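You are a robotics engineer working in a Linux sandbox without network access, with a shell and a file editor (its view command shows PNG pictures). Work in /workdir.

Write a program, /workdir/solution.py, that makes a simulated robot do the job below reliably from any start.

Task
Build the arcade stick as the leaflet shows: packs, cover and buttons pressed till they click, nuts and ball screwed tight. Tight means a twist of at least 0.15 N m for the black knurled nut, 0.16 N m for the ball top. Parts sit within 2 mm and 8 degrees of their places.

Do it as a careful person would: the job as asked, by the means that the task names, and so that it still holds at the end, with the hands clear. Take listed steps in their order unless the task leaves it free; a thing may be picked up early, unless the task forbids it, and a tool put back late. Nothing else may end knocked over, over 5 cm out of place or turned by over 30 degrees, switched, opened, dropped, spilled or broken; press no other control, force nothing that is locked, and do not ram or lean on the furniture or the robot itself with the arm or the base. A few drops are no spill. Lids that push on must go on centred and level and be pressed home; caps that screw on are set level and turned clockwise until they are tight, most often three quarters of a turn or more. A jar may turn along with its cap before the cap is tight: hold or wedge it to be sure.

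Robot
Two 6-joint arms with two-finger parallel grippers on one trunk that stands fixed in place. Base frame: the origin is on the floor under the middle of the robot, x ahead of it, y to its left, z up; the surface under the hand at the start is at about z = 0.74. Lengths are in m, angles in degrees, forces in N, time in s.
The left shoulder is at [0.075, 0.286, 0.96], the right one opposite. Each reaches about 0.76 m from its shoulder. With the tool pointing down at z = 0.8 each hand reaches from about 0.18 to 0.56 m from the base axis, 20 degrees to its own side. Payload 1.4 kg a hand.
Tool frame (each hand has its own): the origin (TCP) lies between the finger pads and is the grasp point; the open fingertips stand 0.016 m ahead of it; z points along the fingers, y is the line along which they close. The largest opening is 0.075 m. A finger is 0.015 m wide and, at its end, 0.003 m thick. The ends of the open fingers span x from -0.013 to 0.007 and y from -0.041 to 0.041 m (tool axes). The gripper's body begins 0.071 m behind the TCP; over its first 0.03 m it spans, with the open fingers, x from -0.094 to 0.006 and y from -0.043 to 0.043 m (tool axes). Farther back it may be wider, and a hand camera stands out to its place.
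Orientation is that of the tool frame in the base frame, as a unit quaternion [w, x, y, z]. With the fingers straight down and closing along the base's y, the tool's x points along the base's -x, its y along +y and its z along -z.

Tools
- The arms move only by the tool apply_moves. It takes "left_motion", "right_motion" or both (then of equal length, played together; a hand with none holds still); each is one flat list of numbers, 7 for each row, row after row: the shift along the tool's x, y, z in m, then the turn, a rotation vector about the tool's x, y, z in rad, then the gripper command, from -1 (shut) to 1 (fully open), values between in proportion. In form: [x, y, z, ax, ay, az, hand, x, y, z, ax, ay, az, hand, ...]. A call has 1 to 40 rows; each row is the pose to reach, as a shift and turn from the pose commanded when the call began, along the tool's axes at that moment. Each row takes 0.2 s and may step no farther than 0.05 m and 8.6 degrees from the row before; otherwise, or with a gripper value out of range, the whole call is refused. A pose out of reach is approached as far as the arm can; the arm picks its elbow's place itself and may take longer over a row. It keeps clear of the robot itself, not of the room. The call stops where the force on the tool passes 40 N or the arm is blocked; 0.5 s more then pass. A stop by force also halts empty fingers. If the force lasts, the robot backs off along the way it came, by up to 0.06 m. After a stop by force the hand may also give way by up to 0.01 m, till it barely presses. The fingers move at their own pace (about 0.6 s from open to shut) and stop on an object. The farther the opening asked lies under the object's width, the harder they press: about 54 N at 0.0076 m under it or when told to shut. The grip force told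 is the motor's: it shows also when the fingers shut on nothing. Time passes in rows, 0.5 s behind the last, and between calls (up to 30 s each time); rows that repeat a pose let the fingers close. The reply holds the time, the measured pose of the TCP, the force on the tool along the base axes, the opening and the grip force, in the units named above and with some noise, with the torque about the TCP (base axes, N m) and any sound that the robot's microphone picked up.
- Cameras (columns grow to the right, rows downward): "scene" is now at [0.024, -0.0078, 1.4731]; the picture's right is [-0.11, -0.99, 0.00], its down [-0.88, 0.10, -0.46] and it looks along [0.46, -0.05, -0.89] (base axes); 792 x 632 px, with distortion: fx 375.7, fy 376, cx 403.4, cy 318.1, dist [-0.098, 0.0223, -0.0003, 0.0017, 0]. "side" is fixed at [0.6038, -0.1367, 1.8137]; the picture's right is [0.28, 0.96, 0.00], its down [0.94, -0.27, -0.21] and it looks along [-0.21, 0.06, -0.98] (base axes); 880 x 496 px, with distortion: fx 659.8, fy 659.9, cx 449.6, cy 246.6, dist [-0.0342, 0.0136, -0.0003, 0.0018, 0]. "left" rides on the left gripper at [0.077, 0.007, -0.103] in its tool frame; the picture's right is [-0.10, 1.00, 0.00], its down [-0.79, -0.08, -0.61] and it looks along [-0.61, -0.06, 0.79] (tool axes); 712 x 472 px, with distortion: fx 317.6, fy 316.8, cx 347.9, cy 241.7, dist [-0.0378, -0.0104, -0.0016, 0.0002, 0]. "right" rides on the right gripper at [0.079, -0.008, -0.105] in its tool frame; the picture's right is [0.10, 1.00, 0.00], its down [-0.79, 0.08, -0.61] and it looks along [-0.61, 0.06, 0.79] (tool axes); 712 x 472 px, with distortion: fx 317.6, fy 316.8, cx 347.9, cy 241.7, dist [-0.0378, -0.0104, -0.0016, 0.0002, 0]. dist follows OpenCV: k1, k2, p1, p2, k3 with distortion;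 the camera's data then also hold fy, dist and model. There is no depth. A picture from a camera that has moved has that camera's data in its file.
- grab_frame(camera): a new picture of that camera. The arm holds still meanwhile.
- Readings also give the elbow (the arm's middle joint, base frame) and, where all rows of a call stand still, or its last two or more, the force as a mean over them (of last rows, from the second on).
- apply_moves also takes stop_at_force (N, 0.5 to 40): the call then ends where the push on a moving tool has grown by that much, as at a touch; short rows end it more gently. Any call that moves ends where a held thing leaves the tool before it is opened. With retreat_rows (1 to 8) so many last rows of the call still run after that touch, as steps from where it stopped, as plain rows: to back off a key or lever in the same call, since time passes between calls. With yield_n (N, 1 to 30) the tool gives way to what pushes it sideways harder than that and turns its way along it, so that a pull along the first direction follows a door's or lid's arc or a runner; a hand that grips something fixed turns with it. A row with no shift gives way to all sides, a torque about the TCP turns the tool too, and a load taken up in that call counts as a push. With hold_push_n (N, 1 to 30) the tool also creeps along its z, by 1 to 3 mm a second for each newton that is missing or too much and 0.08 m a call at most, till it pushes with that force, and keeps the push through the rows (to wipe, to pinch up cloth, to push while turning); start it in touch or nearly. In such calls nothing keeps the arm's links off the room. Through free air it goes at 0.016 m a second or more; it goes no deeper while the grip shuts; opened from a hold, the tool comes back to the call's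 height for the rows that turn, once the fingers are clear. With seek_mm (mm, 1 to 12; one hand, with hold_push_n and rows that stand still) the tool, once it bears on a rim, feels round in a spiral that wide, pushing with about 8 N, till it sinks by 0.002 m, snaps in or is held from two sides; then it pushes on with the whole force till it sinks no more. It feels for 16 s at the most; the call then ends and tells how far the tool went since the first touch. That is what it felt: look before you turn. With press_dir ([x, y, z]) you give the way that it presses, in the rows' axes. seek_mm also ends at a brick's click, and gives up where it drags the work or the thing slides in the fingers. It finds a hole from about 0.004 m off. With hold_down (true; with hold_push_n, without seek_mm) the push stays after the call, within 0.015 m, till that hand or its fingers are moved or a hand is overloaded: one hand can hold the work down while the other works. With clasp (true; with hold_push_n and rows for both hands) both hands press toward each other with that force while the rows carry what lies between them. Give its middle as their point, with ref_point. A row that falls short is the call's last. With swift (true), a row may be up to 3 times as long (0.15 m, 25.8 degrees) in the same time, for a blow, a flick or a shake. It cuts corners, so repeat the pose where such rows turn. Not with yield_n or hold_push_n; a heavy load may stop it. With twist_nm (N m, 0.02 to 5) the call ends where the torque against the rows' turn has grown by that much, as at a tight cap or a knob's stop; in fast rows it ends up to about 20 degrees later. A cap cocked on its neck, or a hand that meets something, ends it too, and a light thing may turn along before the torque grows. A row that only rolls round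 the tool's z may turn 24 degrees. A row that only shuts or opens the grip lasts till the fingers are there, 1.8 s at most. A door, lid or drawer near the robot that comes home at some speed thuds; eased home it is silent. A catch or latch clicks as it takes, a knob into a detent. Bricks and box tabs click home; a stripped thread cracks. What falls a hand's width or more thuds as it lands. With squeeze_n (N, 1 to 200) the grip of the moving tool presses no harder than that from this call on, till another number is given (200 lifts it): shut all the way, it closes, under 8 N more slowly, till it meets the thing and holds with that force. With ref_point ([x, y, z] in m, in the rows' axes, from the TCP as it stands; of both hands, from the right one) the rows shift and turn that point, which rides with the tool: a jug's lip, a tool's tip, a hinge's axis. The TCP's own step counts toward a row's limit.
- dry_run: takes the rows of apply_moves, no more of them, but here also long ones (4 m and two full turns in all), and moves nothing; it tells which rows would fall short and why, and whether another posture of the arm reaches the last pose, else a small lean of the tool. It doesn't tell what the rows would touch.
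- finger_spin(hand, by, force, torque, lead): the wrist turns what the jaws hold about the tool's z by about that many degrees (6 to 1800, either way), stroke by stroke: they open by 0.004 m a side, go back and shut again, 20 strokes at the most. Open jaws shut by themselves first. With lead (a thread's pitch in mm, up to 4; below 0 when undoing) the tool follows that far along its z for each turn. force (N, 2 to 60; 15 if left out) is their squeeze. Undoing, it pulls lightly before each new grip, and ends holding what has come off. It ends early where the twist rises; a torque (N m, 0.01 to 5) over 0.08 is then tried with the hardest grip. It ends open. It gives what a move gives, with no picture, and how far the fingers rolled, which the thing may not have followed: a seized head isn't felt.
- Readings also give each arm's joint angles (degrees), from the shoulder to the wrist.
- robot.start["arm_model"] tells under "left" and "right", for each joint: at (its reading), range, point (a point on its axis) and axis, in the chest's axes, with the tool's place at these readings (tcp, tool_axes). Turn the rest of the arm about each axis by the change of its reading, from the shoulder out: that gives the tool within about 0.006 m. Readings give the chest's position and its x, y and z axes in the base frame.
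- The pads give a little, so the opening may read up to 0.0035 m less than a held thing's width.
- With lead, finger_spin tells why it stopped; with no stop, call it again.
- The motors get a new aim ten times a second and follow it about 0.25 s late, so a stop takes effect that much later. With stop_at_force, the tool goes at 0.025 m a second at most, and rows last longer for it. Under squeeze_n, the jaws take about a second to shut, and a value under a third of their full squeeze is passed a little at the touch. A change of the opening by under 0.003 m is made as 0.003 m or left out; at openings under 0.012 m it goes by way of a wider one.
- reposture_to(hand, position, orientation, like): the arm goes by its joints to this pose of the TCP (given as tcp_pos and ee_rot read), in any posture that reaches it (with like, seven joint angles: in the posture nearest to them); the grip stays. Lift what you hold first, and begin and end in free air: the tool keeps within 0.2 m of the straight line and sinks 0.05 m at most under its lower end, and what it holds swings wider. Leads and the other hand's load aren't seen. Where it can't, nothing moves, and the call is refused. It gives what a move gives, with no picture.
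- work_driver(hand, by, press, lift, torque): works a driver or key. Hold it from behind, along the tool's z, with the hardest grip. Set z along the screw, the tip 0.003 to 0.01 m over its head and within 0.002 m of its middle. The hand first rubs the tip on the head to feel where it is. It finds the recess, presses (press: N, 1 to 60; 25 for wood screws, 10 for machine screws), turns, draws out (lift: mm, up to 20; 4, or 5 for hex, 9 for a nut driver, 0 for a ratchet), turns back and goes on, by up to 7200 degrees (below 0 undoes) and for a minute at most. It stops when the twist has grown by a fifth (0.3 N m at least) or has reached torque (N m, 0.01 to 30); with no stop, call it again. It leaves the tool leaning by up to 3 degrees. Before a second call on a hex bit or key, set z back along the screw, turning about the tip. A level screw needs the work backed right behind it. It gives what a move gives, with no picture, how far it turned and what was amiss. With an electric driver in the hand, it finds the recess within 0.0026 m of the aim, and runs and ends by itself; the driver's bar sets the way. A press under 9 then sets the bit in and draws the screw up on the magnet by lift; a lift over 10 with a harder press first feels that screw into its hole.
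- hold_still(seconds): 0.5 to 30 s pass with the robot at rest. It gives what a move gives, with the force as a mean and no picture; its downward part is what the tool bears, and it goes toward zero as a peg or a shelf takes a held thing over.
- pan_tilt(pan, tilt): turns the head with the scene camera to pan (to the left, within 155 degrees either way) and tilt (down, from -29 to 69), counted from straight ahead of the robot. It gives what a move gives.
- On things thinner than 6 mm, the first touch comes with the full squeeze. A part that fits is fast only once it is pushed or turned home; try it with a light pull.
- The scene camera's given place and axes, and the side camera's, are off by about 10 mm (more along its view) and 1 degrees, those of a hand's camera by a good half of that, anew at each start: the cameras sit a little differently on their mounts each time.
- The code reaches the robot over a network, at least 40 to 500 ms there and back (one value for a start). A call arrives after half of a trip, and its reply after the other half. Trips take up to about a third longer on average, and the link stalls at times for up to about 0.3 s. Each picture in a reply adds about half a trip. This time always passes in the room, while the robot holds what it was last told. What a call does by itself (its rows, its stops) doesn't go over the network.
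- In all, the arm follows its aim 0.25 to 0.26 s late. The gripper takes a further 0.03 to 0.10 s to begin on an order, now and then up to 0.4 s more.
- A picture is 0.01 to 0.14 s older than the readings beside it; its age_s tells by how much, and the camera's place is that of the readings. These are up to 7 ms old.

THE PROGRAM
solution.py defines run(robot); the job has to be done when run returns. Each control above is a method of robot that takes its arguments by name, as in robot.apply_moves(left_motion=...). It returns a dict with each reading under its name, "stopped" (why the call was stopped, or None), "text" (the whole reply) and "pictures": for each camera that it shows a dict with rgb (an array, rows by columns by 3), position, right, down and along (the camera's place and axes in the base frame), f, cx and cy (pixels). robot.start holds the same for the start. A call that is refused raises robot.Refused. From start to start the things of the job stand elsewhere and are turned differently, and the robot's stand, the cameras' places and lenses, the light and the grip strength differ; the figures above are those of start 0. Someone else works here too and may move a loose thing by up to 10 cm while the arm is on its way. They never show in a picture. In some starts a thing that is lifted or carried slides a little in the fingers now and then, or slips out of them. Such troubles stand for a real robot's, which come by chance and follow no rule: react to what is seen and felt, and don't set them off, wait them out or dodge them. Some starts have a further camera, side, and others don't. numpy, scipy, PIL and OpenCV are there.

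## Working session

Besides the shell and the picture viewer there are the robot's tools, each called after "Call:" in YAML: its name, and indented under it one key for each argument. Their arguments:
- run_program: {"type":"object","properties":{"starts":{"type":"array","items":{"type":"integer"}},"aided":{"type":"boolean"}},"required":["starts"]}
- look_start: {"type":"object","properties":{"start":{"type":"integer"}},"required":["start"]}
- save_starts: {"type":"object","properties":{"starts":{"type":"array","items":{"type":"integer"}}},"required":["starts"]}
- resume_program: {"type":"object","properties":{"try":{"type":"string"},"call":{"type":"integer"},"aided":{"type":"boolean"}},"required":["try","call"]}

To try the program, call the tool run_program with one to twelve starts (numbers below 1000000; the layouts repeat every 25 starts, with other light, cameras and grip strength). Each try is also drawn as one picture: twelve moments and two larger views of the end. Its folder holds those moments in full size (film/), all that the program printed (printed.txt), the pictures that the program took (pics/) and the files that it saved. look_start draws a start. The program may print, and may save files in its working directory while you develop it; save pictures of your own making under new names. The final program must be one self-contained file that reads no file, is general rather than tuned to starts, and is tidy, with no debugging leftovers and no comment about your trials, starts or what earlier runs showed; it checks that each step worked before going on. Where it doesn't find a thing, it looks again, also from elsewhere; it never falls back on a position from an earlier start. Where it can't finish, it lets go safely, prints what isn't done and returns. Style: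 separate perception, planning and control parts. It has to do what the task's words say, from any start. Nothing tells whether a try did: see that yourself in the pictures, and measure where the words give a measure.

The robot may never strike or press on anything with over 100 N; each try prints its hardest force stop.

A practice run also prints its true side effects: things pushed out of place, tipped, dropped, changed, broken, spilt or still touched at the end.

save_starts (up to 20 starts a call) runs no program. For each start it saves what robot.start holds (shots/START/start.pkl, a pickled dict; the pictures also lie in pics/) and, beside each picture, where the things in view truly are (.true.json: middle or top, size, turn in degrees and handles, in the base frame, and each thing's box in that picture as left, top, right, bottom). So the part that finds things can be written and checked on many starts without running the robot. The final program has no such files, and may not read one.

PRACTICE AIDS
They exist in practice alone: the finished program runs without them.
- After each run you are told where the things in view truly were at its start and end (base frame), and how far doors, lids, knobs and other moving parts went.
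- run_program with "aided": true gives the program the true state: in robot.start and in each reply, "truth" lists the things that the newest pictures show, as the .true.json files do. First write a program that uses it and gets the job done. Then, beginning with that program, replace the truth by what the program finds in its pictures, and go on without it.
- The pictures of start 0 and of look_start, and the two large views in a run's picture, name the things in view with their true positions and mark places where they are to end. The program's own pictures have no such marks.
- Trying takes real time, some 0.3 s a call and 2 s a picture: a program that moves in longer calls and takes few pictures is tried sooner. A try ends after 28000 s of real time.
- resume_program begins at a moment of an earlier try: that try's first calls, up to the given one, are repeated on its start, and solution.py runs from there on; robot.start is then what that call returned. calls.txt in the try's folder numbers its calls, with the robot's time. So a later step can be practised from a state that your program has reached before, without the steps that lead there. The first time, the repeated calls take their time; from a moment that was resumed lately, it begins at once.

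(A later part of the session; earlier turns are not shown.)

```bash
cd /workdir; cat src/k_scout.py src/g_world.py; cat dev/lib.py dev/state.py dev/g.sh
```

```text
# ======================================================================================================================
# The job: finding the case and the parts
# ======================================================================================================================

HEAD_POSES = [(0, 58), (15, 52), (-15, 52), (0, 66)]
CLOSE_VIEW, WIDE_VIEW = 0.155, 0.26


class Crew:
    """The two hands. One works while the other keeps out of its way."""

    def __init__(self, robot, world):
        self.hands = {name: Hand(robot, name, world) for name in SIDES}
        self.planners = {name: hand.planner for name, hand in self.hands.items()}

    def use(self, name):
        for other in self.hands.values():
            if other.name != name:
                other.park()
        return self.hands.get(name)

    def park(self):
        self.use(None)

    def recover(self):
        for hand in self.hands.values():
            if not hand.is_parked():
                hand.recover()

    def other(self, hand):
        return next(other for other in self.hands.values() if other is not hand)

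    def holder(self):
        return next((hand for hand in self.hands.values() if hand.part is not None), None)

    def best(self, propose, what):
        """The hand that has the better proposal, and its pose."""
        choice = min((propose(hand) for hand in self.hands.values()), key=cost_of)
        if not np.isfinite(choice.cost):
            raise OutOfReach(f"no hand can {what}")
        return self.use(choice.hand), choice.tool


class Scout:
    """Keeps the world up to date: it takes pictures where they are needed."""

    def __init__(self, robot, world, crew):
        self.robot, self.world, self.crew = robot, world, crew
        self.head_poses = itertools.cycle(HEAD_POSES)

    def scene_picture(self):
        """A picture of the whole bench, with its camera placed by the case. The first one tells where the case is."""
        self.crew.park()
        for pan, tilt in itertools.islice(self.head_poses, len(HEAD_POSES)):
            self.robot.pan_tilt(pan=pan, tilt=tilt)
            picture = Picture(self.robot.grab_frame(camera="scene")["pictures"]["scene"])
            guess = search_case(picture, picture.free, shift(0.475, 0, CASE_TOP), 0.25, range(-6, 7, 3))
            fit = fit_pose(CASE_FACE, [(picture, picture.free)], guess, belief(15, 1), reaches=(3, 2, 2))
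            say("case", place_of(fit.frame) / MM, "support %.2f" % fit.support)  # dev
            if self.world.case is None and fit.support > 0.4:
                self.world.set_bench(standing(fit.frame))
                note("case", case=self.world.case)  # dev
            if self.world.case is not None and gap(fit.frame, self.world.case)[0] < 0.05:
                picture.camera = self.world.case @ inverse(fit.frame) @ picture.camera
                self.world.leaflet = find_leaflet(picture, self.world.bench)
                note("scene", picture=picture)  # dev
                return picture
        raise Mishap("the case was not found")

    def find_parts_afresh(self):
        picture = self.scene_picture()
        self.world.forget_loose_parts()
        find_parts(self.world, picture, self.world.lacking(self.world.parts), 0.15)

    def survey(self):
        """Finds the case and the parts roughly, and calibrates each arm on the case."""
        self.find_parts_afresh()
        for name in SIDES:
            hand = self.crew.use(name)
            for posture in hand.planner.practice_views(hand.arm.joints, 6):
                hand.go_by_joints(posture)
                hand.look()
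            if len(hand.calibration.sightings) < 4:
                raise Mishap(f"the {name} hand's camera did not find the case")

    def face(self, target, distance, slant, avoid=(), but=None):
        """Brings the camera of the handier hand to bear on a point."""
        hand, tool = self.crew.best(lambda hand: hand.planner.viewpoint(target, hand.arm.joints, distance, slant, Z, avoid, but),
                                    "look there")
        hand.go(tool, FULL_OPENING)
        return hand

    def check_case(self):
        self.face(place_of(self.world.case), WIDE_VIEW, 15).look(case_in_doubt=True)

    def examine(self, picture, part):
        """Brings a loose part and its neighbours up to date from a close view; tells whether the part is there."""
        overview = Overview(self.world, picture)
        there = identify(overview, part)
        for other in self.world.loose_parts():
            if other is not part and not other.views and other in self.world.parts and shows_well(picture, other, part):
                if not identify(overview, other) and other.support < 0.4:
                    self.world.parts.remove(other)
        return there

    def is_still_there(self, picture, part):
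        """Examines a part once more. Where one was missed before and then found again, it is just hard to see."""
        kind, place = part.kind, place_of(part.frame)
        there = self.examine(picture, part) or any(norm(place - other) < 4 * MM for other in self.world.missed_places)
        if not there:
            self.world.missed_places.append(place)
        return there and part.kind is kind

    def inspect(self, part):
        """Looks at a loose part from close by, and again from elsewhere unless it plainly stands there."""
        part.views, eyes, misses = [], [], 0
        with suppress(OutOfReach):
            while misses < 3 and len(eyes) < 5 and part in self.world.parts:
                picture = self.face(place_of(part.frame), CLOSE_VIEW + part.kind.shape.radius, 28, eyes, part).look()
                eyes.append(picture.eye)
                if not self.examine(picture, part):
                    misses += 1
                elif not part.rivals and len(part.views) >= self.world.views_needed(part):
                    break
        if not part.views:
            self.world.blanks.append((part.kind, place_of(part.frame)))
            self.world.lose(part)

    def confirmed(self, kind, seat):
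        """Inspects what seems to lie on the case, where it is in the way, and then what may be of this kind, till one is."""
        for part in self.world.loose_parts():
            if not part.views and self.world.inside_case(place_of(part.frame)) > 0:
                self.inspect(part)
        while True:
            candidates = [part for part in self.world.loose_parts()
                          if part.kind is kind or not part.views and part.kind in self.world.lookalikes(kind)]
            if not candidates:
                return None
            part = min(candidates, key=lambda part: (part.kind is not kind, part.setbacks, gap(part.frame, seat)[0]))
            self.inspect(part)
            if part.views and part.kind is kind:
                return part

    def search_pictures(self, kind):
        """Pictures of where such a part was last, of the whole bench, and of each stretch of it from close by."""
        last_places = [self.world.last_places.pop(kind)] if kind in self.world.last_places else []
        yield from self.wide_views(last_places)
        yield self.scene_picture(), 0.15
        yield from self.wide_views(self.world.stretches())

    def wide_views(self, places):
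        for place in places:
            with suppress(OutOfReach):
                yield self.face(np.r_[place[:2], self.world.floor(place)], WIDE_VIEW, 10).look(), 0.3

    def locate(self, kind, seat):
        """A loose part of this kind that has just been seen from close by. One that has got lost is looked for first."""
        part, pictures = None if kind in self.world.last_places else self.confirmed(kind, seat), self.search_pictures(kind)
        while part is None:
            picture, least_score = next(pictures, (None, None))
            if picture is None:
                self.world.forget_loose_parts()
                raise Mishap(f"no {kind.name} was found")
            find_parts(self.world, picture, self.world.lacking(self.world.parts), least_score)
            part = self.confirmed(kind, seat)
        return part

    def show(self, hand):
        """Shows the held ball to the other hand's camera to find its bore; tells whether it was found."""
        viewer, part = self.crew.other(hand), hand.part
        for _ in range(3):
            showing = hand.planner.showing_pose(hand.in_hand, hand.arm.joints, hand.spheres())
            if showing.tool is None:
                break
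            hand.go(showing.tool)
            part.frame, self.world.raised_hands[hand.name] = hand.load, hand.tool
            view = viewer.planner.viewpoint(place_of(part.frame), viewer.arm.joints, 0.2, 20, -axis_of(part.frame))
            if view.tool is None:
                break
            viewer.go(view.tool, FULL_OPENING)
            picture = viewer.look()
            in_front = [hull for hull in hand.hulls()
                        if norm(hull.mean(0) - picture.eye) < norm(place_of(part.frame) - picture.eye) - 8 * MM]
            found = find_bore(part, picture, picture.without(in_front, 4), 10 * MM)
            hand.in_hand = pose((inverse(hand.tool) @ part.frame)[:3, :3], place_of(hand.in_hand))
            viewer.park()
            if found:
                return True
        return False
# ======================================================================================================================
# What is known of the bench
# ======================================================================================================================

@dataclass(eq=False)
class Part:
    """A part is loose, held or mounted. `views` are the close views of it where it lies, and `rivals` other poses that
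    they allow; `unseen` are the directions in which a ball's bore may yet be; `turned` is how far it has been screwed."""
    kind: Kind
    frame: np.ndarray
    state: str = "loose"
    views: list = field(default_factory=list)
    rivals: list = field(default_factory=list)
    support: float = 0.0
    setbacks: int = 0
    turned: float = 0.0
    is_fast: bool = False
    unseen: np.ndarray = field(default_factory=lambda: spread_directions(500))


@dataclass
class Obstacle:
    """Surfaces are exactly known and may be approached closely; all else is better given room."""
    shape: Shape
    frame: np.ndarray
    margin: float = 1.5 * MM
    is_surface: bool = False

    def __post_init__(self):
        corners = carry(self.frame, self.shape.corners)
        self.low, self.high, self.inward = corners.min(0), corners.max(0), inverse(self.frame)


def inside_by(area, points):
    """How far points lie inside a rectangle; below zero outside it."""
    return np.minimum(points[..., :2] - area[0], area[1] - points[..., :2]).min(-1)


class World:
    """The bench is placed by where the case is first found. The case itself may get pushed about on it."""

    def __init__(self):
        self.bench, self.case, self.leaflet, self.washer_place = None, None, None, None
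        self.grounds, self.props, self.parts, self.blanks, self.missed_places, self.failed_grasps = [], [], [], [], [], []
        self.last_places, self.raised_hands = {}, {}

    def set_bench(self, case):
        self.bench, self.case, self.leaflet, stand = case, case, case @ LEAFLET_POSE, case @ STAND_POSE
        self.washer_place = place_of(stand) * [1, 1, 0] + WASHER_STAND_TOP * Z
        self.grounds = [Obstacle(MAT, case, 1 * MM, True), Obstacle(TABLE, case, 1 * MM, True), Obstacle(STAND_FOOT, stand)]
        self.props = [Obstacle(PEGS, case), Obstacle(CARD, case, 2 * MM), Obstacle(STAND_PIN, stand)]

    def move_case(self, case):
        say("CASE MOVED", offset_of(case, self.case) / PU, offset_of(case, self.bench) / PU)  # dev
        for part in self.parts:
            if part.state == "mounted":
                part.frame = case @ inverse(self.case) @ part.frame
        self.case = case

    def uprights(self):
        """What stands up from the bench, the case first."""
        if self.case is None:
            return []
        return [Obstacle(CASE_BODY, self.case, 1 * MM, True), Obstacle(CASE_STUDS, self.case),
                Obstacle(LEAFLET, self.leaflet, 5 * MM), *self.props]

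    def on_bench(self, points):
        return carry(inverse(self.bench), points)

    def inside_case(self, points):
        return inside_by(CASE_AREA, carry(inverse(self.case), points))

    def is_on_plate(self, point):
        """Whether a point lies over the plate of the mounted lever unit."""
        return (any(part.kind is LEVER and part.state == "mounted" for part in self.parts)
                and inside_by(PLATE_AREA, carry(inverse(self.case), point)) > 0)

    def dark_marks(self):
        """The outlines of what shows dark on the case."""
        outlines = [carry(self.case, level(outline, 0)) for outline in CASE_HOLES + CASE_RAILS + [CASE_STRIPE]]
        return [outline for outline in outlines if not self.is_on_plate(outline.mean(0))]

    def obstacles(self, hand=None, but=None):
        found = [Obstacle(part.kind.shape, part.frame) for part in self.parts if part is not but and part.state != "held"]
        for other in SIDES:
            if hand not in (None, other):
                found.append(Obstacle(PARKED_ARM, pose(place=shoulder_of(other)), 20 * MM))
                if other in self.raised_hands:
                    found.append(Obstacle(WHOLE_HAND, self.raised_hands[other], 12 * MM))
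        return self.grounds + self.uprights() + found

    def floor(self, point):
        """The height of what lies under a point."""
        if self.inside_case(point) > 0:
            return PLATE_TOP if self.is_on_plate(point) else CASE_TOP
        if norm((point - self.washer_place)[:2]) < 6 * MM:
            return WASHER_STAND_TOP
        return MAT_TOP if inside_by(MAT_AREA, self.on_bench(point)) > 0 else TABLE_TOP

    def resting(self, kind, attitude, point):
        """The pose of a part that is turned so and rests on what lies under the point."""
        return pose(attitude[:3, :3], np.r_[point[:2], self.floor(point) + kind.shape.depth(attitude)])

    def at_mat_edge(self, kind, point):
        return abs(inside_by(MAT_AREA, self.on_bench(point))) < kind.shape.radius + 8 * MM

    def views_needed(self, part):
        """One close view will do for a part that stands on a level place; one on its side is seen from all round."""
        if part.kind is not BALL and part.frame[2, 2] < 0.35:
            return 3
        return 2 if part.kind is BALL or part.frame[2, 2] < 0.998 or self.at_mat_edge(part.kind, place_of(part.frame)) else 1

    def stretches(self):
        """Places whose surroundings together cover the table, the far ones first."""
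        places = grid((0.19, 0.03, -0.13), np.linspace(0.4, -0.46, 6), [0.0]).reshape(3, 6, 3)
        places[1] = places[1, ::-1]
        return carry(self.bench, places.reshape(-1, 3))

    def loose_parts(self):
        return [part for part in self.parts if part.state == "loose"]

    def lose(self, part):
        self.parts = [other for other in self.parts if other is not part]
        self.last_places[part.kind] = place_of(part.frame)

    def forget_loose_parts(self):
        self.parts, self.blanks = [part for part in self.parts if part.state != "loose"], []

    def parts_at(self, point):
        return [part for part in self.parts
                if part.state != "held" and part.kind.shape.distance(carry(inverse(part.frame), point)) < 2 * MM]

    def is_blank(self, kind, point):
        """Whether a close look has shown that no such part is there, or it is the bright plate that passes for one."""
        return (any(other is kind and norm(place - point) < 0.015 for other, place in self.blanks)
                or kind.colour == "white" and self.is_on_plate(point))

    def lacking(self, parts):
        """The kinds that the leaflet calls for beyond the given parts."""
        return list((Counter(step.kind for step in LEAFLET_STEPS) - Counter(part.kind for part in parts)).elements())

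    def lookalikes(self, kind):
        unmounted = self.lacking(part for part in self.parts if part.state == "mounted")
        return [kind] + [other for group in LOOKALIKES if kind in group for other in group
                         if other is not kind and other in unmounted]

    def hulls(self, but=None, unchecked=True, sunken=False):
        """The corners of each convex piece of the parts. Sunken pieces are those that a loose part may lie on."""
        return [hull for part in self.parts if part is not but and (unchecked or part.views or part.state != "loose")
                for hull in (carry(part.frame, piece.corners) for piece in part.kind.shape.pieces)
                if sunken or part.state != "mounted" or hull[:, 2].max() > PLATE_TOP + 0.5 * MM]


import glob,pickle,time,sys,json
for f in sorted(glob.glob('/workdir/src/[a-h]_*.py')): exec(compile(open(f).read(),f,'exec'))
NOTES=[]
def note(tag,**kw): NOTES.append(dict(tag=tag,**kw))
PU=np.array([MM]*3+[DEG]*3); LOUD=[0]
def say(*a):
    if LOUD[0]: print(*a)
np.set_printoptions(precision=2,suppress=True,linewidth=190)
def quaternion_pose(place,w): return pose(Rotation.from_quat(np.roll(w,-1)).as_matrix(),place)
def overlay(pic,items,centre=None,half=60,sc=4,free=None):
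    c=pic.project(place_of(items[0][1]) if centre is None else centre); x0,y0=np.round(c).astype(int)-half
    im=(255*(pic.rgb/255.)**.7).astype(np.uint8)
    if free is not None: im=np.where(free[...,None]>0,im,im//2+np.uint8([0,0,60]))
    im=cv2.warpAffine(im[...,::-1].copy(),np.array([[sc,0,-x0*sc],[0,sc,-y0*sc]],float),(int(2*half*sc),)*2,flags=cv2.INTER_CUBIC)
    for sh,fr in items:
        e,_,px,ac=pic.edge_lines(sh,fr)
        for u,k in zip(px,e['sort']): cv2.circle(im,tuple(np.round((u-[x0,y0])*sc).astype(int).tolist()),1,(255,0,255) if k==MARK else (255,255,0),-1)
    return im
def montage(ims,cols,out='v/a.png',labels=None):
    h=max(i.shape[0] for i in ims); w=max(i.shape[1] for i in ims); M=np.zeros(((len(ims)+cols-1)//cols*h,cols*w,3),np.uint8)
    for k,im in enumerate(ims):
        if labels: im=cv2.putText(im.copy(),str(labels[k]),(3,14),0,0.45,(0,255,255),1)
        M[k//cols*h:k//cols*h+im.shape[0],k%cols*w:k%cols*w+im.shape[1]]=im
    cv2.imwrite(out,M)
class Run:
    def __init__(s,d):
        s.d=d if '/' in d else glob.glob('/workdir/runs/'+d+'*')[0]; s.L=pickle.load(open(s.d+'/log.pkl','rb'))
        s.files=sorted((f for f in glob.glob(s.d+'/pics/*.png') if not f.split('/')[-1].startswith('000')),key=lambda f:int(f.split('/')[-1].split('_')[0]))
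        s.looks=[l for l in s.L if l['tag'] in('look','extra')]; s.truths={l['call']:l['truth'] for l in s.L if l['tag']=='truth'}; hf=[f for f in s.files if 'scene' not in f and 'side' not in f]
        for l,f in zip(s.looks,hf): l['file']=f
        s.looks=[l for l in s.looks if l['tag']=='look']; s.by={l['call']:l for l in s.looks}; s.scenes=[f for f in s.files if 'scene' in f]
    def raw(s,f):
        j=json.load(open(f[:-4]+'.json')); j['rgb']=cv2.imread(f)[...,::-1]; return Picture(j)
    def pic(s,call):
        l=s.by[min(s.by,key=lambda c:abs(c-call))]; p=s.raw(l['file']); p.camera=l['camera']; p.tool=l['tool']; p.call=p.number=l['call']; p.hand=l['hand']
        p.free=p.without([carry(p.tool,x) for x in hand_hulls(l['opening'])],3); return p
    def fit(s,call): return [l for l in s.L if l['tag']=='fit' and l['call']==call][-1]
KINDS={k.name:k for k in (BATTERY,ENCODER,COVER,LEVER,NUT,SLEEVE,WASHER,BALL,*BUTTONS.values())}
TR=pickle.load(open('/workdir/dev/truth.pkl','rb'))
NAMES={'lever':LEVER,'sleeve':SLEEVE,'washer':WASHER,'battery':BATTERY,'encoder':ENCODER,'cover':COVER,'nut':NUT,'ball':BALL,**{c+' button':k for c,k in BUTTONS.items()}}
def kind_of(n): return [k for s,k in NAMES.items() if s in n][0]
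DATA=sorted(glob.glob('/workdir/runs/01[124]_start*'))
def dataset(d):
    r=Run(d); r.s=int(d.split('start')[-1])%25; r.W=W=World(); C=[l for l in r.L if l["tag"]=="case"][0]["case"]; W.set_bench(C); T=TR[r.s]
    w=[t for t in T if 'washer' in t['name']][0]['centre']; M=W.case@inverse(shift(w[0]+.066,w[1]-.255,CASE_TOP))
    r.truth=[(kind_of(t['name']),carry(M,np.array(t['centre'])),t) for t in T]
    r.scene=p=r.raw(r.scenes[0]); g=search_case(p,p.free,W.case,.04,[0]); f=fit_pose(CASE_FACE,[(p,p.free)],g,belief(15,1),reaches=(3,2,2)); p.camera=W.case@inverse(f.frame)@p.camera; r.leaflet=find_leaflet(p,C); W.leaflet=r.leaflet
    return r
def to_mine(r):
    W=[l for l in r.L if l['tag']=='case'][0]['case']; s=int(r.d.split('start')[-1])%25; w=[t for t in TR[s] if 'washer' in t['name']][0]['centre']
    return W@inverse(shift(w[0]+.066,w[1]-.255,CASE_TOP))
MOVED={'350':283,'354':594,'355':214,'356':163}
exec(open('dev/lib.py').read()); exec(open('src/i_planning.py').read())
def state(name,call,steps):
    """World (truth of the run's first pictures, improved by fits) and planners at a call of a run."""
    r=Run(name); W=World(); W.set_bench([l for l in r.L if l['tag']=='case'][0]['case']); M=to_mine(r); PL={}
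    for h in SIDES:
        l=[l for l in r.looks if l['hand']==h][0]; c=Calibration(h,inverse(chain(h,l['joints'])[0])@l['told'])
        for l in r.looks:
            if l['call']<=call and l['hand']==h and l['seen']: c.add_camera(l['joints'],l['travel'],*l['seen'][:2])
        PL[h]=Planner(W,c)
    seen={}
    for c,T in r.truths.items():
        if c<=call:
            for t in T:
                try: k=kind_of(t['name'])
                except IndexError: continue
                p=carry(M,np.array(t['centre']))
                if W.inside_case(p)<0 and p[2]<.79: seen[k.name,tuple((p[:2]/.02).round())]=(k,p,t,c)
    for st in LEAFLET_STEPS[:steps]: W.parts.append(Part(st.kind,W.case@st.seat,'mounted'))
    for k,p,t,c in sorted(seen.values(),key=lambda v:-v[3]):
        if k in W.lacking(W.parts) and not W.parts_at(p):
            fr=pose(turn(Z,t['yaw']+{BATTERY:180,ENCODER:180,LEVER:90}.get(k,0))[:3,:3],p)
            for f in r.L:
                if f['tag']=='fit' and f['call']<=call and f['kind']==k.name and norm(place_of(f['frame'])-p)<.012: fr=f['frame']
            W.parts.append(Part(k,fr))
    return r,W,PL
# usage: g.sh RUN_START STEP [LINES]
awk -v a="===== $2 " '/=====/{f=index($0,a)>0} f' /workdir/runs/$1*/say.txt | cut -c1-160 | sed 's/stopped in row \([0-9]*\).*left the tool.*/HELD LEFT \1/; s/identify \(.*\) -> \1/id \1/; s/  */ /g; s/^\([0-9]*\) [0-9]*s/\1/' | head -${3:-60}
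```

```bash
cd /workdir; cat src/d_things.py; bash dev/g.sh 023_start398 4 30; grep -n "=====" runs/023_start398/say.txt; grep -l "rough True" runs/0[12]*/say.txt; ls runs/023_start398 runs/023_start398/film
```

```text
# ======================================================================================================================
# The hand and the things of the job (dimensions in mm)
# ======================================================================================================================

TABLE_TOP, MAT_TOP, WASHER_STAND_TOP, CASE_TOP, PLATE_TOP = 0.740, 0.748, 0.7567, 0.798, 0.800
FINGERTIP = 16 * MM
FINGER_RIDGE = np.array([[4.95, 2.79, 16.2], [5.09, 7.62, -11.25], [5.6, 22.1, -47.35]]) * MM
FINGER_BACK = np.array([[4.93, 0.06, 15.95], [-5.99, 0.1, 16.0], [-18.61, 0.08, 1.85], [-41.5, 1.57, -24.0]]) * MM


def finger_outline(opening):
    """The edges of the dark fingers that stand out against the room in the hand's own camera."""
    edges = []
    for side, (line, outward) in itertools.product((1, -1), ((FINGER_RIDGE, Y), (FINGER_BACK, -Y))):
        line = (line + opening / 2 * Y) * [1, side, 1]
        edges.append(edge_samples(line[:-1], line[1:], 2.5 * MM, outward=side * outward, tint=-BRIGHT, sort=MARK))
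    return Shape([], edges)


def hand_hulls(opening):
    """Convex pieces that cover the fingers and the gripper's body in the hand's own camera."""
    sections = [[(x, y, z) for x in (front, back) for y in (-0.3, thick)] for front, back, thick, z in
                ((5.3, -6.5, 3.1, 16.5), (5.5, -30, 7.9, -11), (9, -75, 30, -64))]
    fingers = [(np.vstack(sections[i:i + 2]) * MM + opening / 2 * Y) * [1, side, 1] for i in (0, 1) for side in (1, -1)]
    return fingers + [block(110, 130, -85, -58, at=(-43, 0)).corners]


def finger_spheres():
    """Spheres (x, y, z, radius) that fill the finger whose pad lies in the plane y = 0."""
    spheres = []
    for z in (14.6, 11, 6, 0, -7, -15, -25, -37, -50, -62):
        radius = np.interp(z, (-53, -11, 16), (24.7, 7.6, 2.8)) / 2
        front, back = 6 - radius, np.interp(z, (-62, -41, 2, 16), (-82, -57, -19, -6.5)) + radius
        spheres += [(x, radius, z, radius) for x in np.linspace(back, front, int((front - back) / (radius + 2.5)) + 2)]
    return np.array(spheres) * MM


FINGER_SPHERES = finger_spheres()
BODY_SPHERES = np.array([(x, y, -88, 21) for x in (-79, -56, -33, -10) for y in (-33, -11, 11, 33)]
                        + [(-100, y, -70, 9) for y in (-40, -20, 0, 20, 40)]
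                        + [(-44, 0, -125, 44), (-44, 0, -175, 47), (-44, 0, -235, 52), (15, 0, -120, 17),
                           (45, 0, -115, 17), (78, 0, -104, 28)]) * MM


def hand_spheres(opening):
    finger = FINGER_SPHERES + [0, opening / 2, 0, 0]
    return np.vstack([finger, finger * [1, -1, 1, 1], BODY_SPHERES])


LARGE_HOLES = [(-4, -8), (10, -45), (10, -82), (4, -119), (-42, -8), (-28, -45), (-28, -82), (-34, -119)]
SMALL_HOLES = [(62, -45), (62, -82), (62, -119)]
BATTERY_BAY, ENCODER_BAY, COVER_PLACE, LEVER_HOLE = (62, 103), (62, 48), (62, 76.5), (-28, 92)
STUDS = [(14, 92), (-70, 92)]

CASE_HOLES = ([circle(24) * 15 + at for at in LARGE_HOLES] + [circle(24) * 12 + at for at in SMALL_HOLES]
              + [rectangle(21.6, 21.6) + LEVER_HOLE, rectangle(14.5, 24.5) + BATTERY_BAY, rectangle(14.5, 21.5) + ENCODER_BAY])
PLATE_AREA = np.add([[-52, -27], [52, 27]], LEVER_HOLE) * MM
CASE_STRIPE, CASE_RIM = rectangle(2.1, 72) + (-75.8, -57.5), rectangle(95, 150)
CASE_FACE = Shape([], [*[mark(hole, 0, -BRIGHT, spacing=5) for hole in CASE_HOLES],
                       mark(CASE_STRIPE, 0, -Y, spacing=8), mark(CASE_RIM, 0, BRIGHT, spacing=8)])
CASE_BODY = Shape([block(190, 300, -50, 0)])
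CASE_STUDS = Shape([block(5, 5, 0, 12, at) for at in STUDS])
CASE_RAILS = [rectangle(20, 3) + (62, y) for y in (20, 133)]

# The bench, in the frame that the case has at first: the mat's and the table's outlines and what stands on them.
CASE_AREA, MAT_AREA, TABLE_AREA = np.array([[[-95, -150], [95, 150]], [[-176, -370], [124, 370]],
                                            [[-201, -555], [330, 485]]]) * MM
MAT = Shape([block(300, 740, -58, -50, (-26, 0))], tint=-BRIGHT, spacing=10)
TABLE = Shape([block(546, 1300, -100, -58, (72, -165))], spacing=100)
PEGS = Shape([block(6, 6, -50, -41, (-64, y)) for y in (195, 315)])
STAND_FOOT, STAND_PIN, STAND_POSE = Shape([rod(10, -50, -41.5)]), Shape([rod(5.5, -41.5, -37.5)]), shift(-0.064, 0.255)
CARD = Shape([block(12, 86, -50, -4, (120, 325))])
LEAFLET, LEAFLET_POSE = Shape([block(60, 424, -10, 305, (25, 0))], spacing=100), shift(0.135, 0, -0.05) @ turn(Y, 33)
LEAFLET_SIDES = Shape([], [edge_samples(level(rectangle(0, 212)[1:3], 5), level(rectangle(0, 212)[1:3], 90), 6 * MM,
                                        outward=[Y, -Y], tint=BRIGHT, sort=MARK)])
CHEST = Shape([block(320, 860, 800, 856), block(120, 120, 856, 1500)], spacing=100)
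SHOULDER, PARKED_ARM = Shape([rod(58, -100, 70)], spacing=100), Shape([rod(75, -80, 300)], spacing=100)
WHOLE_HAND = Shape([block(205, 125, -320, -60, (4, 0)), block(85, 95, -60, 16, (-32, 0))], spacing=100)


ANY_LEAN = np.arange(0, 360, 7.5)
CORNER_FIRST = np.add.outer([0, 90, 180, 270], np.arange(22.5, 68, 3.75)).ravel()


def pinch(bite, leans):
    """Poses of the tool whose fingertips pass the origin by `bite` mm, turned from pointing up by `leans`."""
    return turn(Y, leans) @ shift(0.3 * bite * MM, 0, bite * MM - FINGERTIP)


def pinches(height, bite, width, closings=np.eye(4), cost=0.0, leans=ANY_LEAN):
    """Grasps that shut on a point of a part's axis."""
    frames = shift(z=height * MM) @ products(closings, pinch(bite, leans))
    return [(frame, width * MM, cost) for frame in frames]


class Kind:
    """A sort of part: its shape, how it may be grasped, the spins that leave it as it was, and how it can rest."""

    def __init__(self, name, colour, shape, grasps, spins, rests, label=None, flips=np.eye(4)):
        self.name, self.colour, self.label, self.shape, self.rests = name, colour, label, shape, rests
        self.shape_over_case = shape.untinted() if colour in ("white", "black") else shape
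        self.period, self.is_round = 360 / spins, spins > 2
        self.spins = products(flips, turn(Z, np.arange(spins) * self.period))
        frames, widths, costs = map(np.array, zip(*grasps))
        free = np.ones(len(frames), bool)
        for width in np.unique(widths):
            spheres, chosen = hand_spheres(width + 2 * MM), widths == width
            free[chosen] = (shape.distance(carry(frames[chosen], spheres[:, :3])) - spheres[:, 3]).min(1) > 0
        self.grasps, self.widths, self.costs = frames[free], widths[free], costs[free]

    def turn_between(self, first, second):
        return gap(first @ self.spins, second)[1].min()


UPRIGHT, ON_END, ON_SIDE, UPSIDE_DOWN = np.eye(4), turn(Y, 90), turn(X, 90), turn(X, 180)
BOTH_WAYS, CROSSWISE, FLATWISE = turn(Z, [0, 180]), turn(Z, [90, 270]), turn(X, [90, 270])
TINTS = {name: np.array(tint) / 2 for name, tint in dict(
    red=(1, -0.6, -0.4), orange=(0.8, 0, -0.8), yellow=(0.45, 0.45, -0.9), green=(-0.7, 1, -0.3),
    blue=(-0.8, 0, 0.8), purple=(0.25, -0.9, 0.65), white=2 * BRIGHT).items()}


def button(colour, hole):
    pieces = [lathe((hole - 1.5, -14.5), (hole - 0.35, -12.6), (hole - 0.35, 6.5)), rod(hole + 1.45, 6.5, 9.6),
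              lathe((hole - 2.7, 9.6), (hole - 2.7, 12.6), (0.7 * hole - 2, 13.9), (2, 14.5))]
    grasps = pinches(8, 4, 2 * hole + 3) + pinches(8, 7, 2 * hole + 3, cost=-0.3)
    return Kind(f"{colour} button", colour, Shape(pieces, tint=TINTS[colour]), grasps, 24, [UPRIGHT, turn(Y, 85), UPSIDE_DOWN])


def pack(name, length, colour, stripe):
    shape = Shape([block(length - 0.3, 27.5, -9, 8.8)], [mark(rectangle(4, 11) + (length / 2 - 6.2, 0), 8.8, TINTS[stripe])],
                  TINTS[colour])
    grasps = (pinches(5, 3, 28, BOTH_WAYS) + pinches(5, 3, length, CROSSWISE, 0.5) + pinches(0, 4, 28, BOTH_WAYS, 0.5)
              + pinches(0, 4, length, CROSSWISE, 1) + pinches(0, 4, 18, FLATWISE, 1)
              + pinches(7.5, 1.5, length, CROSSWISE, 1, CORNER_FIRST))
    return Kind(name, colour, shape, grasps, 1, [UPRIGHT, ON_SIDE, inverse(ON_SIDE), UPSIDE_DOWN], stripe)


def bore(radius, z, facing=1):
    return mark(circle(16) * radius, z, -BRIGHT, facing)


BALL_RADIUS = 17.5
BATTERY = pack("battery pack", 48, "blue", "red")
ENCODER = pack("encoder", 42, "purple", "white")
COVER = Kind("bay cover", "black", Shape([block(120.6, 41.8, -7, 6.9)], spacing=4),
             [grasp for x in (0, -22, 22, -44, 44) for grasp in pinches(2, 4, 42, shift(x * MM), (x / 40) ** 2)], 2, [UPRIGHT])
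LEVER = Kind("lever unit", "grey",
             Shape([block(40, 40, -34.5, -8), block(104, 54, -8, -6), rod(4.55, -6, 25.3), rod(2.6, 25.3, 34.3)],
                   [mark(circle(12) * 3 + (x, 0), -6, -BRIGHT) for x in (-42, 42)], spacing=4),
             pinches(15, 9, 9, turn(Z, np.arange(0, 180, 15))), 2, [UPRIGHT])
NUT = Kind("knurled nut", "black",
           Shape([rod(6, -7, -3), lathe((10.2, -3), (10.9, -2), (10.9, 6), (10.2, 7))], [bore(2.5, 7), bore(2.5, -7, -1)], -BRIGHT),
           pinches(2, 5, 22) + pinches(2, 3, 22, cost=0.5) + pinches(3, 1.5, 22, cost=1.5, leans=CORNER_FIRST)
           + pinches(-0.5, 1.5, 22, cost=2.5, leans=CORNER_FIRST) + pinches(0, 2.5, 14, FLATWISE, 2, (0, 7.5)),
           24, [UPRIGHT, ON_END, turn(Y, 42), UPSIDE_DOWN])
SLEEVE = Kind("shaft sleeve", "white", Shape([rod(6.85, -14.5, 14.5)], [bore(4.8, 14.5), bore(4.8, -14.5, -1)]),
              pinches(5, 7, 14) + pinches(0, 4, 14, cost=0.5) + pinches(0, 1.5, 14, cost=1, leans=CORNER_FIRST)
              + pinches(0, 2, 29, FLATWISE, 2, (0, 7.5)),
              24, [UPRIGHT, ON_END], flips=turn(X, [0, 180]))
WASHER = Kind("dust washer", "black", Shape([rod(19, -1, 1)], [mark(circle(16) * 7.5, 1, 0 * BRIGHT)]),
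              pinches(0, 3.5, 38) + pinches(0, -0.3, 38, cost=3), 24, [UPRIGHT])
BALL = Kind("ball top", "red", Shape([ball(BALL_RADIUS, -17.1)], tint=TINTS["red"]),
            pinches(0, 8, 35) + pinches(0, 4, 35, cost=1.5) + pinches(0, 8, 35, turn(X, [-40, -20, 20, 40]), 0.7), 24, [UPRIGHT, ON_END])
BUTTONS = {colour: button(colour, 15) for colour in ("red", "yellow", "green", "blue")}
BUTTONS.update({colour: button(colour, 12) for colour in ("white", "orange")})
SEARCH_ORDER = [(BALL, BUTTONS["red"]), (BATTERY, BUTTONS["blue"]), (ENCODER,), (BUTTONS["green"],), (BUTTONS["yellow"],),
                (BUTTONS["orange"],), (COVER,), (BUTTONS["white"],), (LEVER,), (NUT, WASHER), (SLEEVE,)]
LOOKALIKES = [(BALL, BUTTONS["red"]), (BATTERY, BUTTONS["blue"]), (NUT, WASHER), (SLEEVE, BUTTONS["white"])]


@dataclass
class Snap:
    """A part that is pushed home till it clicks: while it is held, or afterwards with the fingertips."""
    force: float
    while_held: bool = False


@dataclass
class Thread:
    """A part that is screwed on by about `length` degrees, till it withstands `twist` (N m), a good way above tight.

    The fingers take it at `height` on its axis with `bite` (mm). Under `squeeze` they slip before the thread strips.
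    """
    length: float
    twist: float
    height: float
    bite: float
    width: float
    squeeze: float


class Step:
    """One part's place on the case, and heights above that place in mm: coming down, the part meets its counterpart at
    `entry` and is safely in below `caught`; the hand aims as low as `lowest`, and lets go at `let_go`. The part may
    arrive tipped up by one of `tilts`."""

    def __init__(self, kind, at, z, entry, caught, lowest, let_go, fastening=None, yaw=0, tilts=(0,)):
        self.kind, self.fastening, self.tilts = kind, fastening, tilts
        self.seat = shift(at[0] * MM, at[1] * MM, z * MM) @ turn(Z, yaw)
        self.entry, self.caught, self.lowest, self.let_go = entry * MM, caught * MM, lowest * MM, let_go * MM

    def stages(self):
        """The heights through which the part is lowered, with a check at each."""
        top = self.entry + 4 * MM
        return np.linspace(top, self.lowest, int((top - self.lowest) / (11.5 * MM)) + 2)

    def arrivals(self):
        """The poses in which the part may be let go, tipped about its near lower edge."""
        hinge = carry(self.seat, self.kind.shape.corners).min(0)
        return shift(z=self.let_go) @ about(hinge, turn(Y, np.negative(self.tilts))) @ self.seat


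LEAFLET_STEPS = [
    Step(BATTERY, BATTERY_BAY, 1, 8, 12, 2, 0, Snap(12, while_held=True), yaw=90),
    Step(ENCODER, ENCODER_BAY, 1, 8, 12, 2, 0, Snap(12, while_held=True), yaw=90),
    Step(COVER, COVER_PLACE, 7, 10, 4.5, -2, 1, Snap(26), yaw=90, tilts=(0, 5, 10, 15)),
    Step(LEVER, LEVER_HOLE, 8, 27, 3.5, -3, 0),
    *[Step(NUT, at, 10, 9, 13, 2, 5, Thread(2200, 0.26, 2, 4, 22, 200)) for at in STUDS],
    Step(SLEEVE, LEVER_HOLE, 17, 40, 23, 10, 10),
    Step(WASHER, LEVER_HOLE, 4, 29, 20, 7, 7),
    Step(BALL, LEVER_HOLE, 51, 9, 13, 2, 6, Thread(2200, 0.25, 2, 9, 35, 25)),
    *[Step(BUTTONS[colour], at, -6.5, 21, 14, 10, 10, Snap(14)) for colour, at in zip(
        "white orange white red yellow green blue green blue red yellow".split(), SMALL_HOLES + LARGE_HOLES)]]


123 ===== 4 knurled nut cpu 15
125 id knurled nut views 1 rivals 0 score 1.22 tilt 0 slant 24 [0.28 0.24 0.1 ] [252.7 160.73 755.1 ]
125 id green button views 1 rivals 0 score 1.26 tilt 0 slant 50 [-0.14 -1.46 0.15] [257.88 56.42 762.65]
125 id white button views 1 rivals 0 score 1.19 tilt 1 slant 38 [-2.2 -0.6 -0.06] [257.7 116.08 762.44]
125 take knurled nut left cost 0.0 lean 0 width 0.022 rough False
128 id knurled nut views 2 rivals 0 score 1.20 tilt 0 slant 27 [-0.32 -0.62 0.01] [252.38 160.11 755.11]
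128 id knurled nut views 1 rivals 0 score 1.18 tilt 43 slant 20 [ 1.38 -1.23 2.35] [209.21 192.05 749.35]
129 at grasp [ 0.64 -0.36 -0.43 -0.04 -0.18 -0.04]
130 gripped 0.0204 51.9 0.022
132 held knurled nut evidence 0.59 0.64 0.59 support 0.47 46 [-0.22 0.08 -0.04 0.03 0.51 0. ]
132 hover cost 0.0 lean 1
135 held knurled nut evidence 0.73 0.79 0.85 support 0.53 44 [-0. -0.07 0.2 -0.06 0.58 -0. ]
136 lowered to 2.0 [-0.12 0.08 3.97 -0.13 0.02 -0.11] [0.6, -0.4, 2.9]
138 pull 1.5739854485096183 [-0.5, 1.3, -11.6]
141 screw left sweep 165.0 lean 0
145 at grasp [ 1.86 1.23 0.73 0. -0.19 0.08]
148 stroke 165.0 True lag [ 0.19 -1.19 0.36 -0.37 -0.12 -0.62] [0.1, 0.03, 0.02] [0.3, -1.1, -1.8] 0.0204 [-0.29 0.48 -1.57] [-0.64 -0.56 -1.76]
151 stroke 165.0 True lag [ 0.29 -0.98 0.31 -0.51 -0.14 -0.67] [0.05, 0.08, 0.04] [2.5, -0.6, 0.1] 0.0207 [ 0.08 -0.35 -0.14] [-0.25 0.42 -0.22]
154 stroke 165.0 True lag [ 0.31 -0.99 0.46 -0.76 -0.17 -0.6 ] [-0.02, -0.06, 0.06] [2.8, -1.4, 0.1] 0.0204 [ 0.06 -0.83 0.26] [-0.25 0.73 0.3 ]
157 stroke 165.0 True lag [ 0.28 -1.18 0.54 -0.75 -0.13 -0.85] [-0.02, -0.17, 0.04] [2.8, -1.1, 0.2] 0.0207 [-0.05 -0.64 -0.44] [-0.53 0.14 -0.6 ]
160 stroke 165.0 True lag [ 0.4 -1.03 0.67 -1.09 -0.3 -0.73] [0.0, -0.08, 0.04] [-0.3, 0.6, 0.4] 0.0204 [-0.31 -1.64 1.05] [-0.36 1.21 0.91]
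163 stroke 165.0 True lag [ 0.4 -0.85 0.24 -0.54 -0.13 -0.56] [0.13, 0.21, 0.05] [4.3, -1.4, 0.4] 0.0207 [-0.35 -1.33 0.42] [-0.37 0.82 0.19]
166 stroke 165.0 True lag [ 0.43 -0.88 0.36 -0.66 0.03 -0.54] [0.0, 0.26, 0.01] [1.7, 0.2, 1.2] 0.0204 [-0.04 -0.83 1.13] [-0.25 0.75 0.38]
169 stroke 165.0 True lag [ 0.31 -1.07 0.58 -0.94 -0.09 -0.78] [0.09, -0.19, 0.08] [0.5, 0.1, 0.4] 0.0207 [ 0.07 -1.22 0.56] [-0.54 0.73 0.31]
172 stroke 165.0 True lag [ 0.33 -1.04 0.57 -0.91 -0.27 -0.33] [0.16, -0.19, 0.04] [2.5, -1.4, 0.0] 0.0207 [ 0.06 -0.65 0.01] [-0.29 0.25 0.3 ]
175 stroke 165.0 True lag [ 0.4 -0.84 0.2 -0.49 -0.05 -0.38] [0.15, 0.07, 0.04] [3.9, -1.7, 0.8] 0.0204 [-0.04 -1.33 0.33] [-0.26 0.82 0.08]
178 stroke 165.0 True lag [ 0.23 -1.09 0.33 -0.48 -0.04 -0.56] [0.2, 0.12, 0.06] [1.3, 0.3, -0.3] 0.0207 [-0.05 -0.14 -0.37] [-0.33 -0.03 -0.91]
179 truth [([0.415, 0.202, 0.808], -157.0, 0)]
182 stroke 165.0 True lag [ 0.38 -1.05 0.51 -0.71 -0.08 -0.7 ] [0.24, 0.15, 0.07] [4.4, -3.0, 0.1] 0.0204 [-0.14 -0.55 0.07] [-0.05 0.52 0. ]
183 truth [([0.415, 0.202, 0.808], 41.0, 0)]
2:31 53s ===== 0 battery pack cpu 6
25:61 113s ===== 1 encoder cpu 9
40:79 148s ===== 2 bay cover cpu 11
59:104 201s ===== 3 lever unit cpu 14
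75:123 241s ===== 4 knurled nut cpu 15
115:198 430s ===== 5 knurled nut cpu 21
125:211 462s ===== 5 knurled nut cpu 27
146:269 586s ===== 5 knurled nut cpu 50
173:367 792s ===== 5 knurled nut cpu 86
217:492 1077s ===== 5 knurled nut cpu 146
242:562 1244s ===== 6 shaft sleeve cpu 176
260:589 1308s ===== 7 dust washer cpu 182
276:608 1352s ===== 8 ball top cpu 185
320:693 1572s ===== 9 white button cpu 188
336:718 1624s ===== 10 orange button cpu 190
355:746 1685s ===== 11 white button cpu 193
371:769 1732s ===== 12 red button cpu 194
386:793 1786s ===== 13 yellow button cpu 196
403:818 1836s ===== 14 green button cpu 198
418:841 1883s ===== 15 blue button cpu 199
433:864 1928s ===== 16 green button cpu 200
450:890 1984s ===== 17 blue button cpu 203
466:915 2034s ===== 18 red button cpu 206
483:942 2093s ===== 19 yellow button cpu 208
runs/020_start373/say.txt
runs/021_start374/say.txt
runs/021_start385/say.txt
runs/022_start386/say.txt
runs/023_start398/say.txt
runs/023_start399/say.txt
runs/023_start408/say.txt
runs/023_start398:
calls.txt
film
film.png
log.pkl
pics
printed.txt
say.txt
solution.py

runs/023_start398/film:
00_0s.png
01_47s.png
02_127s.png
03_201s.png
04_388s.png
05_593s.png
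06_764s.png
07_915s.png
08_1227s.png
09_1518s.png
10_1969s.png
11_2143s.png
```

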